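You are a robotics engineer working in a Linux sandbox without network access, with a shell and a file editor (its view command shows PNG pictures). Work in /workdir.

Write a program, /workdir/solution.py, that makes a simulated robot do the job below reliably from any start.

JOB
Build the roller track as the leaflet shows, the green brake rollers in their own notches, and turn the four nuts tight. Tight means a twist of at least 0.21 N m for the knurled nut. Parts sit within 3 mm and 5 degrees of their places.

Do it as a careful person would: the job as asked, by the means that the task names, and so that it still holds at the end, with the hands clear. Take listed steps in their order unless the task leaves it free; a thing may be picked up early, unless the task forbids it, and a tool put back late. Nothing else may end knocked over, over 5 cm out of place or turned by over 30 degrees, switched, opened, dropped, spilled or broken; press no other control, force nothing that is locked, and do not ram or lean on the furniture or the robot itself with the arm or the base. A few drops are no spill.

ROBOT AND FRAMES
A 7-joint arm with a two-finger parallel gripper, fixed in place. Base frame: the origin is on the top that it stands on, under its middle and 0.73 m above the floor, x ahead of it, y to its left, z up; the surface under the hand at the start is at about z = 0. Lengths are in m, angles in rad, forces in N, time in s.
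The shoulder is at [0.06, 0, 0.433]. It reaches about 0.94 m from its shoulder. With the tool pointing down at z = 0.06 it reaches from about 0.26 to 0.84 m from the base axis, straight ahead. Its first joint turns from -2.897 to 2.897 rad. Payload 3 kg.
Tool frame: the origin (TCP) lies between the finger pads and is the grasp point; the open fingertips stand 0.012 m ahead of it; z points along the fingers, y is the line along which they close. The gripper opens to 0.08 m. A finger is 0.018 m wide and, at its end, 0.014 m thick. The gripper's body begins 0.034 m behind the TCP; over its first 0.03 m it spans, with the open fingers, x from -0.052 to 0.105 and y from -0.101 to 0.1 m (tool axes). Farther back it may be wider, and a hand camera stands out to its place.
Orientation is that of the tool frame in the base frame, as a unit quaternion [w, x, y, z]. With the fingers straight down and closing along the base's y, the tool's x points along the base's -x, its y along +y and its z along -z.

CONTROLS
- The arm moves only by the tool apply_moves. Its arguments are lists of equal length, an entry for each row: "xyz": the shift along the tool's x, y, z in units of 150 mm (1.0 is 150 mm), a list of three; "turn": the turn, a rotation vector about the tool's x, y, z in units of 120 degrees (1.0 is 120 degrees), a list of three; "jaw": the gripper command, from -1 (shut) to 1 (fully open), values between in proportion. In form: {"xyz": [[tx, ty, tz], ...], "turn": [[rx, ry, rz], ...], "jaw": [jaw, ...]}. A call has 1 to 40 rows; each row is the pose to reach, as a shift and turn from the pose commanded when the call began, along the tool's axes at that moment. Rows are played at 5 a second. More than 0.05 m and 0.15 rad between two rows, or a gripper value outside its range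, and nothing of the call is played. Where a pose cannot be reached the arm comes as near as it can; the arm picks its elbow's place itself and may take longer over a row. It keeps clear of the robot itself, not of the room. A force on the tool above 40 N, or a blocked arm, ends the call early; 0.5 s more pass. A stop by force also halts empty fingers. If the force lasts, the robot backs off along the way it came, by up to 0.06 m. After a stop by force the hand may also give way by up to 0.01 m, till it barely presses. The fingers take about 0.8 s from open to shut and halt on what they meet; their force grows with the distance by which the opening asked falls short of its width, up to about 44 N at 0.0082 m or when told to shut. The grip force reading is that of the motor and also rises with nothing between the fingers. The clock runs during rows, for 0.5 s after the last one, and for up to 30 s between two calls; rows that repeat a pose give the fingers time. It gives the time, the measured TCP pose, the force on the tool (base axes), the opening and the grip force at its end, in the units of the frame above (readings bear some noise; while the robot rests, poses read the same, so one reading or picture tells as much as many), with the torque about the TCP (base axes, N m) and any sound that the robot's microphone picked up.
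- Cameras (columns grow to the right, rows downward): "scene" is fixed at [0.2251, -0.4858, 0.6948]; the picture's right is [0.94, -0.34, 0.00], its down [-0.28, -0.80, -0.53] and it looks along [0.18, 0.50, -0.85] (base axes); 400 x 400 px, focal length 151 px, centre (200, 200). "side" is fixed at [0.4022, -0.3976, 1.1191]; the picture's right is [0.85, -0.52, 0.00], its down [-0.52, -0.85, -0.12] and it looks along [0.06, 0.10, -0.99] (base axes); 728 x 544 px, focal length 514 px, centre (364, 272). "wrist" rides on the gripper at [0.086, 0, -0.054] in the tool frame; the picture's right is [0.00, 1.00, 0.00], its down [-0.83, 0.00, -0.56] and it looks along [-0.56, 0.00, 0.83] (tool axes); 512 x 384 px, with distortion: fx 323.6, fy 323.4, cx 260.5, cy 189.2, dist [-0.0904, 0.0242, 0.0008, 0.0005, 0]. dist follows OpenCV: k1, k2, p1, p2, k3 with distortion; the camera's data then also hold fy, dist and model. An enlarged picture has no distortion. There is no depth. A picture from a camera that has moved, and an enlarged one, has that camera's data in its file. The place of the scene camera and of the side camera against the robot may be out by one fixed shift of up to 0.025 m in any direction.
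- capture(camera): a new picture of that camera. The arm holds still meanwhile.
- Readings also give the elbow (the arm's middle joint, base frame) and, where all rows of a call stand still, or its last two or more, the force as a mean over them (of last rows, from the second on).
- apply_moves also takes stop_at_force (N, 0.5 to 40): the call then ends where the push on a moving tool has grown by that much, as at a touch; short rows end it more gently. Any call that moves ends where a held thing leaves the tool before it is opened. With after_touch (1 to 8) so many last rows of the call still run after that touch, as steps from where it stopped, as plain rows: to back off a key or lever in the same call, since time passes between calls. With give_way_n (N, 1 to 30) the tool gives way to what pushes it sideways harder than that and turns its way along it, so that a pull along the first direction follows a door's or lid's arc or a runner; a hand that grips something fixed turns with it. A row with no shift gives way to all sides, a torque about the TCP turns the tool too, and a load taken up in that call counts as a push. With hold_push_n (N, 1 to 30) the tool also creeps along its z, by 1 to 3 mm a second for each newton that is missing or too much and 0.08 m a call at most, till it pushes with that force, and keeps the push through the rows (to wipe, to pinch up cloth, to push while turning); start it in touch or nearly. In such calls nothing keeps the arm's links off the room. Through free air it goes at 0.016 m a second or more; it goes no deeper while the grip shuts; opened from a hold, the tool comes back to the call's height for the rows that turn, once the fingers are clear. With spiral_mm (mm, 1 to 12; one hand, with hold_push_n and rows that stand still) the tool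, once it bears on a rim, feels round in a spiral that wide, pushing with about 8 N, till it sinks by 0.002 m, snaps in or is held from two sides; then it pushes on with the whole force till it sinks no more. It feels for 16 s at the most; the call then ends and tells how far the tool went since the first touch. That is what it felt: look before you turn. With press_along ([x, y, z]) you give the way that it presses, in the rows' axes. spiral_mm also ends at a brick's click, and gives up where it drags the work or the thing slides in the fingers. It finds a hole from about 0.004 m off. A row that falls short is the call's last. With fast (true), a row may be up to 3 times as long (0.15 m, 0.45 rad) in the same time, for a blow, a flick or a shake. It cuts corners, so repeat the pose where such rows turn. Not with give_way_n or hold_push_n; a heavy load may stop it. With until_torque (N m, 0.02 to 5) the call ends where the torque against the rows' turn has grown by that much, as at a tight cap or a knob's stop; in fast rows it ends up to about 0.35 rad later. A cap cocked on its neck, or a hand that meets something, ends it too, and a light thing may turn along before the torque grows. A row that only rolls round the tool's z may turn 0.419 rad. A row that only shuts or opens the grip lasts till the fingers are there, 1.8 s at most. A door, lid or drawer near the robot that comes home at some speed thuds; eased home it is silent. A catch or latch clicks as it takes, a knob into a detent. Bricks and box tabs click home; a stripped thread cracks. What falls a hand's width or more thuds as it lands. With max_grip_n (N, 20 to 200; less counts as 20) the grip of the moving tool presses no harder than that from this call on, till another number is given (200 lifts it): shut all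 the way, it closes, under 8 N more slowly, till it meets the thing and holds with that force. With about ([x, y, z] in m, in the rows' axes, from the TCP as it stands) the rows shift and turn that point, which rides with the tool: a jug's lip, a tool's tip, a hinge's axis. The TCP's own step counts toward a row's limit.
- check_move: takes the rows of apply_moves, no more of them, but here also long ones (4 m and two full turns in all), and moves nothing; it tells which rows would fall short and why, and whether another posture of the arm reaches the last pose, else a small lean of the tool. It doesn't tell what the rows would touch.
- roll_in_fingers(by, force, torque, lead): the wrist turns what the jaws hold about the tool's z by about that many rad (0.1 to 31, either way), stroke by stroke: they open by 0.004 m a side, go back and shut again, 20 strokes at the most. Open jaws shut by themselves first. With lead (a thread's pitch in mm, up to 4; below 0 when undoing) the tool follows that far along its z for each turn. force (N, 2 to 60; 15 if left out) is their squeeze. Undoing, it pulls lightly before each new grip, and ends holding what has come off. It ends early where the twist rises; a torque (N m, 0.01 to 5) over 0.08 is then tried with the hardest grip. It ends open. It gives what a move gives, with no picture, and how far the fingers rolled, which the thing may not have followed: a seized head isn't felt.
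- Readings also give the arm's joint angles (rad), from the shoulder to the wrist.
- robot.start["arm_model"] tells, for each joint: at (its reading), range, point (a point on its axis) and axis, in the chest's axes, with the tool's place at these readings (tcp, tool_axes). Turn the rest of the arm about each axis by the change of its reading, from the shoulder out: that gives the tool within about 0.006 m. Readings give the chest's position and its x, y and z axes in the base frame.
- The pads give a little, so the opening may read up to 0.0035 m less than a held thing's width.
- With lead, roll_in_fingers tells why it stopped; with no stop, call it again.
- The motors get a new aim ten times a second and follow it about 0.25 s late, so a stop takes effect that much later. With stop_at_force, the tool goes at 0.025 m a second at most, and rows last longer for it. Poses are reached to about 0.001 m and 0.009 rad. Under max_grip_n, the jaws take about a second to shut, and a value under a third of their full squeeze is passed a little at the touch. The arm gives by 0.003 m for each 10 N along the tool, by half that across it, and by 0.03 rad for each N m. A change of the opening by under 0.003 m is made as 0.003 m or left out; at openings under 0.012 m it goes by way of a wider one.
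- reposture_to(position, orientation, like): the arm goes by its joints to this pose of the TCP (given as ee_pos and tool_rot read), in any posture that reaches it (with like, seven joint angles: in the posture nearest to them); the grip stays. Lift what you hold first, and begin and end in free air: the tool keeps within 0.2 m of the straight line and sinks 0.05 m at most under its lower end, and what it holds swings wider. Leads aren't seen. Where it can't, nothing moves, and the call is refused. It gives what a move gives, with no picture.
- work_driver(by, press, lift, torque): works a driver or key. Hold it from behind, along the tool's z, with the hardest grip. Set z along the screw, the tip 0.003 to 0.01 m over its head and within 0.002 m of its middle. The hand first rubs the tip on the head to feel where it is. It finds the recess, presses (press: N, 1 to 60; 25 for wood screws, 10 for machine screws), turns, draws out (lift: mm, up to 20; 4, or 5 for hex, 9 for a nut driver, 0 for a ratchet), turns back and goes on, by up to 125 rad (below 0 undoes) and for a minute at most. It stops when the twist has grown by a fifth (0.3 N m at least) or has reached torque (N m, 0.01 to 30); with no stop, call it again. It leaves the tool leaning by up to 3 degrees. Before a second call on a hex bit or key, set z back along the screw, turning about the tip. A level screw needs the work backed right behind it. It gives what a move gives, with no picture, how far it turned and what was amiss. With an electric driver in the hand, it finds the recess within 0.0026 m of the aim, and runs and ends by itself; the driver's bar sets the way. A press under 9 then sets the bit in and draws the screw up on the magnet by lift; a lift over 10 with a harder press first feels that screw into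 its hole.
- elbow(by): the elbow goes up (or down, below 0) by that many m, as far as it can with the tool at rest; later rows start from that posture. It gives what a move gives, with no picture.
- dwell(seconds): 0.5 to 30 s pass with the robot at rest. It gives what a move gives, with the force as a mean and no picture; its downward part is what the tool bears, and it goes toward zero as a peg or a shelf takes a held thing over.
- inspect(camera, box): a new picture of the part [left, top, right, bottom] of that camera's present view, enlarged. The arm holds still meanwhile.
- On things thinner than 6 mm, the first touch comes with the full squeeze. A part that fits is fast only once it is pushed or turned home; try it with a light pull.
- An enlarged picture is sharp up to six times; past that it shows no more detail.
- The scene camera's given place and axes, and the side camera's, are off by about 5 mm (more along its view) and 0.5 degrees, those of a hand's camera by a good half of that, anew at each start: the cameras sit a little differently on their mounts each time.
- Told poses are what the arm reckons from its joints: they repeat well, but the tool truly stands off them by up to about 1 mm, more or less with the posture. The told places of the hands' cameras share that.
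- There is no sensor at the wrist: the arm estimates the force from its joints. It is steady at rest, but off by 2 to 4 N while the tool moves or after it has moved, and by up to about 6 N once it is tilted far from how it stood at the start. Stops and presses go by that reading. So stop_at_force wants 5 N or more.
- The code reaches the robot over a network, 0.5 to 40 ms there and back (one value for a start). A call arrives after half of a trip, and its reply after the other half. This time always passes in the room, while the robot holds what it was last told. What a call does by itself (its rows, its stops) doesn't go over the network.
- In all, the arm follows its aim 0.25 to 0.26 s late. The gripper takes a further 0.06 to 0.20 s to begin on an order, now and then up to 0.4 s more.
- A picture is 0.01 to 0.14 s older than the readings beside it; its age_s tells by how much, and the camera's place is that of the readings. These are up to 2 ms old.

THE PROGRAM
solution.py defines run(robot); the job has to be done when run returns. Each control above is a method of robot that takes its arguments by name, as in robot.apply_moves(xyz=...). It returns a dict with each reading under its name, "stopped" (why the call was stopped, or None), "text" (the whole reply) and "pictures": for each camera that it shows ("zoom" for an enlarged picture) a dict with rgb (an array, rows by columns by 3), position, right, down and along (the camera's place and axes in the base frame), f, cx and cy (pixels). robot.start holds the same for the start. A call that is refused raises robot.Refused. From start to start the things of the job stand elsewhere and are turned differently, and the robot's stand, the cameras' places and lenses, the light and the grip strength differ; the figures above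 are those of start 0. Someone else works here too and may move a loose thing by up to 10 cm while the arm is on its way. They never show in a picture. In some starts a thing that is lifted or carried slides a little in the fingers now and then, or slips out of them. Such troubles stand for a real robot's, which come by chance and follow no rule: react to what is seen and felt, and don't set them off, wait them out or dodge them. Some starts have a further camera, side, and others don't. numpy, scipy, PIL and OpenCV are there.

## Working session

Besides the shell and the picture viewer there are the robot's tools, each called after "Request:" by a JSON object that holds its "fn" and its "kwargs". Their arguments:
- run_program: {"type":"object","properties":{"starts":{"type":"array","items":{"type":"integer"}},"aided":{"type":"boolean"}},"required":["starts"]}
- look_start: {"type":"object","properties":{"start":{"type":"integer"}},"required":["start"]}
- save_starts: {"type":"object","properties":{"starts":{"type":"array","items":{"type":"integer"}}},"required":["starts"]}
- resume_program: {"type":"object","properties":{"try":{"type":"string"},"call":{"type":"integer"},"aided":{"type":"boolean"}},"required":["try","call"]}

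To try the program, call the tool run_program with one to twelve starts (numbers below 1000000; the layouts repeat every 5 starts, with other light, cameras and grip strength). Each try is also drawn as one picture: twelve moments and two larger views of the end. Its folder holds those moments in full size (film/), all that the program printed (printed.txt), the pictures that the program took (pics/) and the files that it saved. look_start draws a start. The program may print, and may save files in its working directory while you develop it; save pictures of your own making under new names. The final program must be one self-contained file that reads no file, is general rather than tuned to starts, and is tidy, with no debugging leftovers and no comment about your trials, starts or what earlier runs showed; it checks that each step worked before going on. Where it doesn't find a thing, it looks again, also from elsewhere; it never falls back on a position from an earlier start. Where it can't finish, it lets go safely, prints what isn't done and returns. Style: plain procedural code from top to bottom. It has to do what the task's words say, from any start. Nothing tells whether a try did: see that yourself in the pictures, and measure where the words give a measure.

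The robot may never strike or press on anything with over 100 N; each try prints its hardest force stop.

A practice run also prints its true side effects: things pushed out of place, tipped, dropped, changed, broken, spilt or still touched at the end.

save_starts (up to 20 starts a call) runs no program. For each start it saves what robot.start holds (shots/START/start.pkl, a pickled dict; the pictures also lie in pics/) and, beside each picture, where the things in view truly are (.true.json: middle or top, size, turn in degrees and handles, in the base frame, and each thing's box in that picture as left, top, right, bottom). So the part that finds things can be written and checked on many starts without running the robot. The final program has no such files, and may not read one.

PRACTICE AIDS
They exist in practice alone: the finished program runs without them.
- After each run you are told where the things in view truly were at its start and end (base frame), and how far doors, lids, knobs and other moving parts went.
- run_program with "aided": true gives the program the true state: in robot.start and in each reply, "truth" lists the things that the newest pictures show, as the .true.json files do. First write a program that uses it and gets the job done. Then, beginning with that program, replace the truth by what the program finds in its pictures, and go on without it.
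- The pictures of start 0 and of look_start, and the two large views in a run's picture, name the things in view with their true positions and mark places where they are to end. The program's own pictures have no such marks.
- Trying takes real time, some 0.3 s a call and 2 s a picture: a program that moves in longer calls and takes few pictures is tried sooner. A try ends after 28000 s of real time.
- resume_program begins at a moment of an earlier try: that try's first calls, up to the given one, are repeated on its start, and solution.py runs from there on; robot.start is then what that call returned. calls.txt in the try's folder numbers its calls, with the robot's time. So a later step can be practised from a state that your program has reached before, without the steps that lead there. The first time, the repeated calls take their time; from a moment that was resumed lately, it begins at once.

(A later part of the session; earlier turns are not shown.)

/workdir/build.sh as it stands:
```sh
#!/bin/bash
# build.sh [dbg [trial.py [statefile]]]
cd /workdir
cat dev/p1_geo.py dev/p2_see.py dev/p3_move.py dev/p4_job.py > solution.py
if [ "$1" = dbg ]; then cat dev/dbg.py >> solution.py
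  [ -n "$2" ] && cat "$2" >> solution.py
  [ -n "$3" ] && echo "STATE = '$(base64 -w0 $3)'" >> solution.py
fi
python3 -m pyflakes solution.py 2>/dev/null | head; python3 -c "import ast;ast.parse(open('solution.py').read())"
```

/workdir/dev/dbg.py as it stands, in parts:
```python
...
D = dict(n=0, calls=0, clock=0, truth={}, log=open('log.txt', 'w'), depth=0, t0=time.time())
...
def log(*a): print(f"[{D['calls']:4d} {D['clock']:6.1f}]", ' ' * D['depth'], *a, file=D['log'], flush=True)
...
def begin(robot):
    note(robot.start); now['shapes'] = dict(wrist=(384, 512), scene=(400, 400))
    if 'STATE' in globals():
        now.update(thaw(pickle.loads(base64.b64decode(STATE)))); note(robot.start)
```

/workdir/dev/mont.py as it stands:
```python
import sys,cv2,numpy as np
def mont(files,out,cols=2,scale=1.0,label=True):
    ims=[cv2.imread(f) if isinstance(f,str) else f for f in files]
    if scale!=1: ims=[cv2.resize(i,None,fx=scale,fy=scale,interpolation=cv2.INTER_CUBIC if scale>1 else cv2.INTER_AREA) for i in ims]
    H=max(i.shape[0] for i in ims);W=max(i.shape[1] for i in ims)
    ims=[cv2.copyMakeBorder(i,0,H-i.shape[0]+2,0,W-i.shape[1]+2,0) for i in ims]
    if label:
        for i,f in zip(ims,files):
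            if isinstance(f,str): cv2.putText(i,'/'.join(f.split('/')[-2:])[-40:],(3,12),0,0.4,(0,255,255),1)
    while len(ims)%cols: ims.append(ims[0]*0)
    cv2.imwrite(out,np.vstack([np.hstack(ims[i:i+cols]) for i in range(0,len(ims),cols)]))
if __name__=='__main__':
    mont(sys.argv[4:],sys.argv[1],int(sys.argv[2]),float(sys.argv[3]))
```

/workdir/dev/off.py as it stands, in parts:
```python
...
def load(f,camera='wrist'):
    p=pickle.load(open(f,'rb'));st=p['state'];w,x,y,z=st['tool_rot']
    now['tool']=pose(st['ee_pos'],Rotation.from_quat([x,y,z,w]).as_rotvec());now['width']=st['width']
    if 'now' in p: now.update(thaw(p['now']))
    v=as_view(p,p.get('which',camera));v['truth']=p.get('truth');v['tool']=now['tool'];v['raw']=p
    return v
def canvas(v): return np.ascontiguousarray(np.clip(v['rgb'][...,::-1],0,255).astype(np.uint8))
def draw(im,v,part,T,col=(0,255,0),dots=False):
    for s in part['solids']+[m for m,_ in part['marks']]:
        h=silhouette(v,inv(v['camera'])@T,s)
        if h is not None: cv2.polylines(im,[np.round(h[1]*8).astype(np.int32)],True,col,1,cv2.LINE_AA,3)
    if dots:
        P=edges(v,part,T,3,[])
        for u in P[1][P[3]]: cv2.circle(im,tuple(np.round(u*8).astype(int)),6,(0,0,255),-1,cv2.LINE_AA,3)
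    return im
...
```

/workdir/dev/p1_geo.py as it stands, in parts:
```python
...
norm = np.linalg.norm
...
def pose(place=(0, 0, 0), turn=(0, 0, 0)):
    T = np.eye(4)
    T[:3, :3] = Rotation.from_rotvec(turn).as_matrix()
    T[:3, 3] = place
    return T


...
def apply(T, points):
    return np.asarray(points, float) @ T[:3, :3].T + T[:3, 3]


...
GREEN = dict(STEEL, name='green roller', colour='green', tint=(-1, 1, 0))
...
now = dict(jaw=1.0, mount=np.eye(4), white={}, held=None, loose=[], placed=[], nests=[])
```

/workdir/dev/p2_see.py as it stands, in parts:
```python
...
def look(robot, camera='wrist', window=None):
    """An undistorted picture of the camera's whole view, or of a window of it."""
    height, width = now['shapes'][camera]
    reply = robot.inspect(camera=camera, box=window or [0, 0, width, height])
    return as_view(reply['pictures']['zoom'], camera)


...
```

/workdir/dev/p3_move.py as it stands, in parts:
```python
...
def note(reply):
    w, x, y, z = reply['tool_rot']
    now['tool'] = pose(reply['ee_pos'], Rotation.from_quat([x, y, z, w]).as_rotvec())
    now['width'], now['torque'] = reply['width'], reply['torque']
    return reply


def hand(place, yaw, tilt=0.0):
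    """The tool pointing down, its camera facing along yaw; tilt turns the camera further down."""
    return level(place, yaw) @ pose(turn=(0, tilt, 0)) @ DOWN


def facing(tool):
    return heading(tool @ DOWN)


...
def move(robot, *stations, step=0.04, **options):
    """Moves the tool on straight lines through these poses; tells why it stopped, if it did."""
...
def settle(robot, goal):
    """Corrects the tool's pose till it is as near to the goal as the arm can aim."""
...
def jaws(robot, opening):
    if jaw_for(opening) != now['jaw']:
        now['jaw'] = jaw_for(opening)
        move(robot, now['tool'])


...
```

```bash
cd /workdir/dev; python3 - <<'E'
import pickle
for n in (50,53,55):
    p=pickle.load(open(f'../runs/030_start21/v{n:03d}.pkl','rb'))
    print(n,[(t['name'][:5],t['centre'],t.get('yaw'),t.get('tilt')) for t in p['truth'] if 'stop' in t['name'] or 'rail' in t['name']])
E
cat > o10.py <<'E'
from off import *
out=[]
for r,n in (('030_start21',41),('030_start22',28),('030_start21',50),('030_start21',55)):
    import re
    L=open(f'/workdir/runs/{r}/log.txt').read()
    if n<45: n=int(re.findall(r'fit \(\(view(\d+)\), green roller, \[\d+\.\d, -\d+\.\d, 10',L)[0])
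    v=load(f'/workdir/runs/{r}/v{n:03d}.pkl');im=canvas(v)
    if now['held']:
        T=v['tool']@now['held']['pose']; draw(im,v,GREEN,T,(0,255,255),True)
    out.append(im)
mont(out,'/workdir/v/a.png',2,1.3)
E
python3 o10.py
```

```text
50 [('end s', [0.639, -0.202, 0.055], 0.0, 17), ('guide', [0.377, -0.415, 0.009], 1.0, 0), ('guide', [0.644, -0.357, 0.009], 5.0, 0)]
53 [('end s', [0.639, -0.202, 0.055], 0.0, 17), ('guide', [0.377, -0.415, 0.009], 1.0, 0), ('guide', [0.475, -0.124, 0.103], -1.0, 3)]
55 [('end s', [0.639, -0.202, 0.055], 0.0, 17), ('guide', [0.377, -0.415, 0.009], 1.0, 0), ('guide', [0.474, -0.114, 0.054], 3.0, 0)]
```

View /workdir/v/a.png

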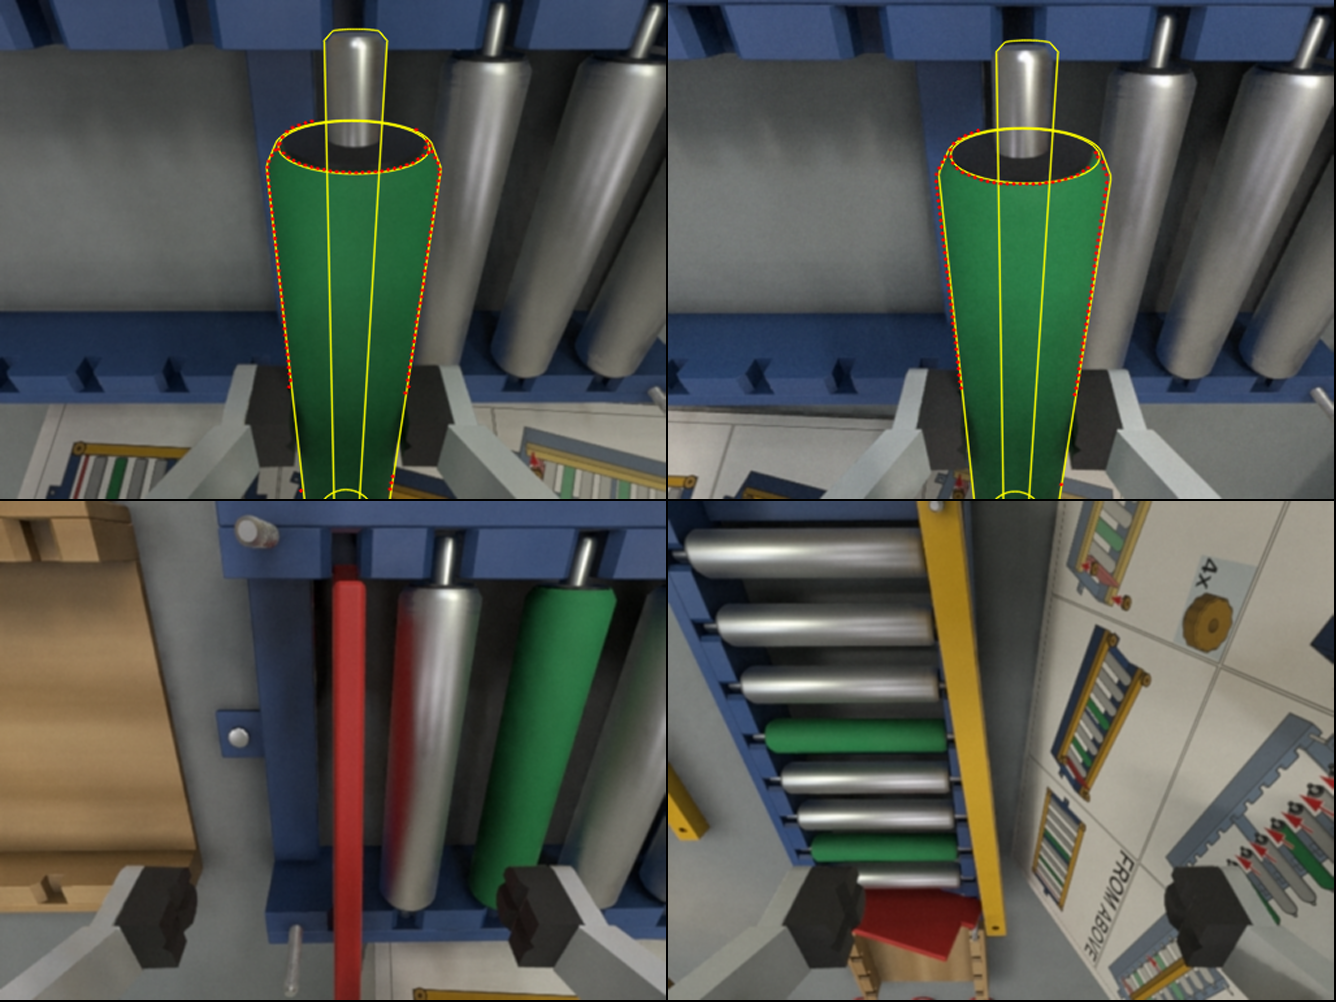

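```bash
cd /workdir
cat > dev/t_f.py <<'E'
def trial(robot):
    begin(robot); D['stack'] = ['']
    c = apply(now['frame'], (-0.186, -0.081, 0.079))
    def yaw():
        look(robot); return min(D['truth'], key=lambda t: norm(np.array(t['centre']) - c)).get('yaw')
    now['jaw'] = 1.0
    move(robot, hand(c + (0, 0, .03), 1.6)); jaws(robot, .036); move(robot, hand(c, 1.6)); settle(robot, hand(c, 1.6))
    print('yaw', yaw())
    jaws(robot, 0); print('grip', D['reply']['gripper_force'], now['width'])
    for sign, n in ((-1, 14), (1, 24)):
        out = []
        for k in range(n):
            move(robot, now['tool'] @ pose(turn=(0, 0, sign * .026)), now['tool'] @ pose(turn=(0, 0, sign * .052)))
            out.append(f"{np.degrees(facing(now['tool'])):.0f}:{now['torque'][2]:+.2f}" + (f"/{yaw():.0f}" if k % 2 else ''))
        print(' '.join(out))
    jaws(robot, .036); print('yaw', yaw(), now['torque'])
    for torque in (None, .15, .22, .22):
        move(robot, hand(c, 1.6)); jaws(robot, 0); move(robot, hand(c, 2.3)); jaws(robot, .036); a = yaw()
        r = note(robot.roll_in_fingers(by=1.4, force=20, lead=1, **({'torque': torque} if torque else {})))
        print(torque, a, '->', yaw(), r['stopped'], r['fingers rolled'])
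        move(robot, hand(c, 2.0)); jaws(robot, 0)
        s = move(robot, *[now['tool'] @ pose(turn=(0, 0, t)) for t in np.linspace(.03, .6, 20)], until_torque=.35)
        print('   until', round(2 - facing(now['tool']), 2), (s or '')[:70]); jaws(robot, .036); print('   ', yaw())
E
./build.sh dbg dev/t_f.py runs/030_start27/$(ls runs/030_start27 | grep state | tail -1); ls runs/030_start27 | grep state | tail -1
```

```text
s0262.state
```

Request:
{"fn": "resume_program", "kwargs": {"try": "030_start27", "call": 365, "aided": true}}

```text
start 27: the program ran to its end; ended at 992 s after 112 calls; force stops 2, the hardest at 40 N; side effects: none; picture: runs/031_start27/film.png
truly, at the start (base frame, m): steel roller middle [0.213, -0.208, 0.026], turned 0.0 degrees; steel roller middle [0.783, -0.208, 0.026], turned 0.0 degrees; steel roller middle [0.121, -0.208, 0.026], turned 0.0 degrees; green brake roller middle [0.829, -0.208, 0.026], turned 0.0 degrees; steel roller middle [0.737, -0.208, 0.026], turned 0.0 degrees; steel roller middle [0.075, -0.208, 0.026], turned 0.0 degrees; green brake roller middle [0.875, -0.208, 0.026], turned 0.0 degrees; steel roller middle [0.167, -0.208, 0.026], turned 0.0 degrees; end stop middle [-0.045, -0.25, 0.038], turned 0.0 degrees; guide rail middle [0.256, -0.392, 0.009], turned 13.0 degrees; guide rail middle [0.726, -0.342, 0.009], turned -2.0 degrees; knurled nut middle [0.018, -0.32, 0.009], turned -85.0 degrees; knurled nut middle [0.015, -0.374, 0.009], turned -110.0 degrees; knurled nut middle [0.015, -0.255, 0.009], turned -73.0 degrees; knurled nut middle [0.011, -0.156, 0.009], turned -111.0 degrees
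truly, at the end (base frame, m): steel roller middle [0.398, -0.204, 0.036], turned 0.0 degrees; steel roller middle [0.316, -0.205, 0.036], turned 0.0 degrees; steel roller middle [0.524, -0.205, 0.037], turned 0.0 degrees; green brake roller middle [0.441, -0.205, 0.036], turned 0.0 degrees; steel roller middle [0.356, -0.205, 0.037], turned 0.0 degrees; steel roller middle [0.61, -0.204, 0.036], turned 0.0 degrees; green brake roller middle [0.567, -0.204, 0.036], turned 0.0 degrees; steel roller middle [0.482, -0.205, 0.036], turned 0.0 degrees; end stop middle [0.639, -0.206, 0.048], turned 0.0 degrees; guide rail middle [0.475, -0.286, 0.054], turned 0.0 degrees; guide rail middle [0.475, -0.124, 0.054], turned 0.0 degrees; knurled nut middle [0.018, -0.32, 0.009], turned -85.0 degrees; knurled nut middle [0.289, -0.286, 0.071], turned -121.0 degrees; knurled nut middle [0.015, -0.255, 0.009], turned -73.0 degrees; knurled nut middle [0.011, -0.156, 0.009], turned -111.0 degrees; track leaflet middle [0.572, 0.057, 0.133], turned -5.0 degrees
yaw -122.0
grip 24.5 0.027
94:-0.19 97:-0.06/-122 100:-0.05 103:-0.04/-121 106:-0.06 109:-0.13/-121 112:+0.11 115:+0.11/-121 119:-0.01 122:+0.28/-121 124:+0.24 127:-0.25/-121 130:-0.27 133:-0.25/-120
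130:-0.03 128:+0.14/-120 125:+0.38 122:+0.45/-121 119:+0.45 116:+0.25/-121 113:+0.37 110:+0.32/-121 107:+0.28 104:+0.28/-121 101:+0.15 98:+0.22/-121 95:+0.05 91:+0.10/-121 89:+0.09 86:-0.13/-121 82:-0.11 80:+0.52/-121 77:+0.42 74:+0.46/-122 71:+0.45 68:+0.33/-122 65:+0.22 62:+0.38/-122
yaw -122.0 [-0.16, 0.05, 0.16]
None -122.0 -> -122.0 it turns too hard, or the strokes slip, at about 0.41 N m 0.314
   until 0.6 
    -122.0
0.15 -122.0 -> -122.0 the twist at the wrist rose to the torque asked for 0.035
   until 0.59 
    -122.0
0.22 -121.0 -> -121.0 the twist at the wrist rose to the torque asked for 0.035
   until 0.58 
    -121.0
0.22 -121.0 -> -121.0 the twist at the wrist rose to the torque asked for 0.035
   until 0.59 
    -121.0
clock 991.7 calls 112 views 33 real 1185 j5 (1.211, 92)
```

```bash
cd /workdir; wc -l dev/p*.py; cat build.sh; cat dev/p1_geo.py
```

```text
  159 dev/p1_geo.py
  425 dev/p2_see.py
  162 dev/p3_move.py
  394 dev/p4_job.py
 1140 total
#!/bin/bash
# build.sh [dbg [trial.py [statefile]]]
cd /workdir
cat dev/p1_geo.py dev/p2_see.py dev/p3_move.py dev/p4_job.py > solution.py
if [ "$1" = dbg ]; then cat dev/dbg.py >> solution.py
  [ -n "$2" ] && cat "$2" >> solution.py
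  [ -n "$3" ] && echo "STATE = '$(base64 -w0 $3)'" >> solution.py
fi
python3 -m pyflakes solution.py 2>/dev/null | head; python3 -c "import ast;ast.parse(open('solution.py').read())"
"""Builds the roller track of the leaflet: rollers and end stop, then the rails, then the nuts.

Things are found by fitting simple solid models to the edges in the hand camera's pictures.
Poses are 4 x 4 matrices in the base frame; lengths are in m and angles in rad.
"""
import itertools

import cv2
import numpy as np
from scipy.spatial.transform import Rotation

inv = np.linalg.inv
norm = np.linalg.norm
QUARTER = np.pi / 2


# ---------------------------------------------------------------- geometry

def pose(place=(0, 0, 0), turn=(0, 0, 0)):
    T = np.eye(4)
    T[:3, :3] = Rotation.from_rotvec(turn).as_matrix()
    T[:3, 3] = place
    return T


def level(place, yaw=0.0):
    return pose(place, (0, 0, yaw))


def raised(T, height):
    return pose((0, 0, height)) @ T


def backed(tool, by):
    return tool @ pose((0, 0, -by))


def apply(T, points):
    return np.asarray(points, float) @ T[:3, :3].T + T[:3, 3]


def difference(A, B):
    """The shift and the turn that lead from A to B, in A's axes."""
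    D = inv(A) @ B
    return D[:3, 3], Rotation.from_matrix(D[:3, :3]).as_rotvec()


def distance(A, B):
    return norm(A[:3, 3] - B[:3, 3])


def heading(T):
    return np.arctan2(T[1, 0], T[0, 0])


def both_ways(*amounts):
    return [0] + [sign * amount for amount in amounts for sign in (1, -1)]


def box(x, y, z, bevel=0.0):
    """The corners of a box with the given extents."""
    corners = np.array(list(itertools.product(x, y, z)), float)
    if not bevel:
        return corners
    inward = np.sign(corners.mean(0) - corners) * bevel
    return np.vstack([corners + inward * keep for keep in 1 - np.eye(3)])


def drum(rings, axis):
    """The corners of a round solid, given as (radius, place along the axis) pairs."""
    a = np.linspace(0, 2 * np.pi, 48, endpoint=False)
    corners = [np.c_[r * np.cos(a), r * np.sin(a), np.full(len(a), at)] for r, at in rings]
    return np.roll(np.vstack(corners), axis + 1, axis=1)


def blocks(T, solids):
    """Solids as obstacles: for each, the way into its axes and its extents there."""
    return [(inv(T), solid.min(0), solid.max(0)) for solid in solids]


# ---------------------------------------------------------------- the kit

# A part's origin is its middle; x runs along it and z is up. The fingers close along its y.
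#   tint:  weighs the logarithms of red, green and blue so that it outscores its surroundings
#   marks: dark discs on it (holes, bearings), each with the way it faces
#   rest:  the height of its middle as it is laid out;  rise: where it is held, above its middle
#   spin:  the axis that it is round about;  play: how far a guess at its pose may be out
#   nest:  the piece of tray or holder that stands round it;  entry: how deep it goes into its place
SIDES = (-1, 1)
DARK = (-0.35, -0.35, -0.35)
WALL_TOP = 0.045
STUD_TOP = 0.0752
NOTCHES = 0.1337 - 0.04187 * np.arange(8)  # counted from the end stop's slot
SLOT = 0.1637
THREAD = 0.007  # how far a nut runs down its stud
PITCH = 0.001
TIGHT = 0.21
SWING = 0.9  # how far the hand may turn either way over a stud, with the leaflet behind it
STUDS = list(itertools.product((-0.186, 0.186), (-0.081, 0.081)))

FRAME = dict(
    name='frame', colour='blue', tint=(-1, 0, 1), size=(0.43, 0.19), rest=0.0, marks=[],
    solids=[box((-0.2, 0.2), (s * 0.07, s * 0.0918), (0, WALL_TOP), 0.0003) for s in SIDES]
    + [box(x, (-0.075, 0.075), (0, 0.012), 0.0003) for x in ((-0.2, -0.176), (-0.022, 0.002), (0.176, 0.2))]
    + [box((s * 0.185, s * 0.222), (-0.0122, 0.0122), (0, 0.004), 0.0003) for s in SIDES])

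STEEL = dict(
    name='steel roller', colour='grey', tint=None, size=(0.162, 0.026), rest=0.026, rise=0.004, spin=0,
    solids=[drum([(r, s * x) for s in SIDES for r, x in ((0.013, 0.0635), (0.0115, 0.0665))], 0),
            drum([(r, s * x) for s in SIDES for r, x in ((0.004, 0.08), (0.003, 0.081))], 0)],
    marks=[(drum([(0.011, s * 0.0665)], 0), (s, 0, 0)) for s in SIDES],
    nest=[box((s * 0.07, s * 0.089), (-0.023, 0.023), (-0.026, 0.004)) for s in SIDES]
    + [box((-0.07, 0.07), (-0.023, 0.023), (-0.026, -0.02))],
    play=(0.02, 0.02, 0.015, 0, 0.08, 0.2), slide=(0.005, 0.001, 0.005, 0, 0.1, 0.01), entry=0.013)

GREEN = dict(STEEL, name='green roller', colour='green', tint=(-1, 1, 0))

STOP = dict(
    name='end stop', colour='red', tint=(1, -1, 0), size=(0.163, 0.0075), rest=0.038, rise=0.026, spin=None,
    solids=[box((-0.0676, 0.0676), (-0.00375, 0.00375), (-0.033, 0.033), 0.0004),
            box((-0.0815, 0.0815), (-0.00375, 0.00375), (-0.033, -0.0036), 0.0004)],
    marks=[], nest=[box((-0.055, 0.055), (-0.016, 0.016), (-0.038, -0.013))],
    play=(0.02, 0.02, 0.005, 0.05, 0.03, 0.2), slide=(0.005, 0.001, 0.005, 0, 0.1, 0.01), entry=0.03)

RAIL = dict(
    name='rail', colour='yellow', tint=(1, 0, -1), size=(0.4, 0.02), rest=0.009, rise=0.0085, spin=None,
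    solids=[box((-0.2, 0.2), (-0.01, 0.01), (-0.009, 0.009), 0.0005)],
    marks=[(drum([(0.0036, 0.009)], 2) + (s * 0.186, 0, 0), (0, 0, 1)) for s in SIDES],
    nest=[], play=(0.03, 0.02, 0.002, 0, 0.005, 0.2), slide=(0, 0.001, 0.005, 0, 0.1, 0.01), entry=0.0305)

NUT = dict(
    name='nut', colour='yellow', tint=(1, 0, -1), size=(0.028, 0.028), rest=0.0087, rise=0.007, spin=2,
    solids=[drum([(0.0125, -0.0041), (0.0131, -0.0033), (0.0131, 0.0075), (0.0124, 0.0087)], 2),
            drum([(0.0091, -0.0083), (0.0091, 0)], 2)],
    marks=[(drum([(0.0033, 0.0087)], 2), (0, 0, 1))],
    nest=[], play=(0.02, 0.02, 0.002, 0, 0, 0), slide=(0.001, 0.001, 0.001, 0, 0.05, 0), entry=0.006)

# The robot: its shoulder, its stand and the bench under it, and its hand in the tool's axes.
SHOULDER = np.array([0.06, 0, 0.433])
STAND = [box((-0.21, 0.15), (-0.115, 0.115), (0, 0.1)), box((-2, 2), (-2, 2), (-1, 0))]
LENS = np.array([0.086, 0, -0.054])
SIGHT = np.array([-0.562, 0, 0.827])
LENS_IN_CAMERA_AXES = np.array([0, -0.0408, -0.093])
HAND = [box((-0.023, 0.023), (-0.101, 0.101), (-0.06, -0.034)), box((-0.031, 0.031), (-0.101, 0.101), (-0.1, -0.06)),
        box((-0.052, -0.02), (-0.03, 0.03), (-0.09, -0.041)), box((0.07, 0.105), (-0.022, 0.022), (-0.085, -0.046))]
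DOWN = np.diag([-1.0, 1.0, -1.0, 1.0])
YAWS = (-1.85, 1.9)  # the ways the hand can face all over the bench, given its last joint's range


def finger_solids(opening):
    half = opening / 2
    return ([box((-0.009, 0.009), (s * half, s * (half + 0.014)), (-0.01, 0.012)) for s in SIDES]
            + [box((-0.011, 0.011), (s * (half + 0.002), s * (half + y)), (-0.034, z))
               for s in SIDES for y, z in ((0.02, -0.008), (0.028, -0.016))])


# What the robot knows at present: its last readings, the cameras' corrections, the things seen.
now = dict(jaw=1.0, mount=np.eye(4), white={}, held=None, loose=[], placed=[], nests=[])
```

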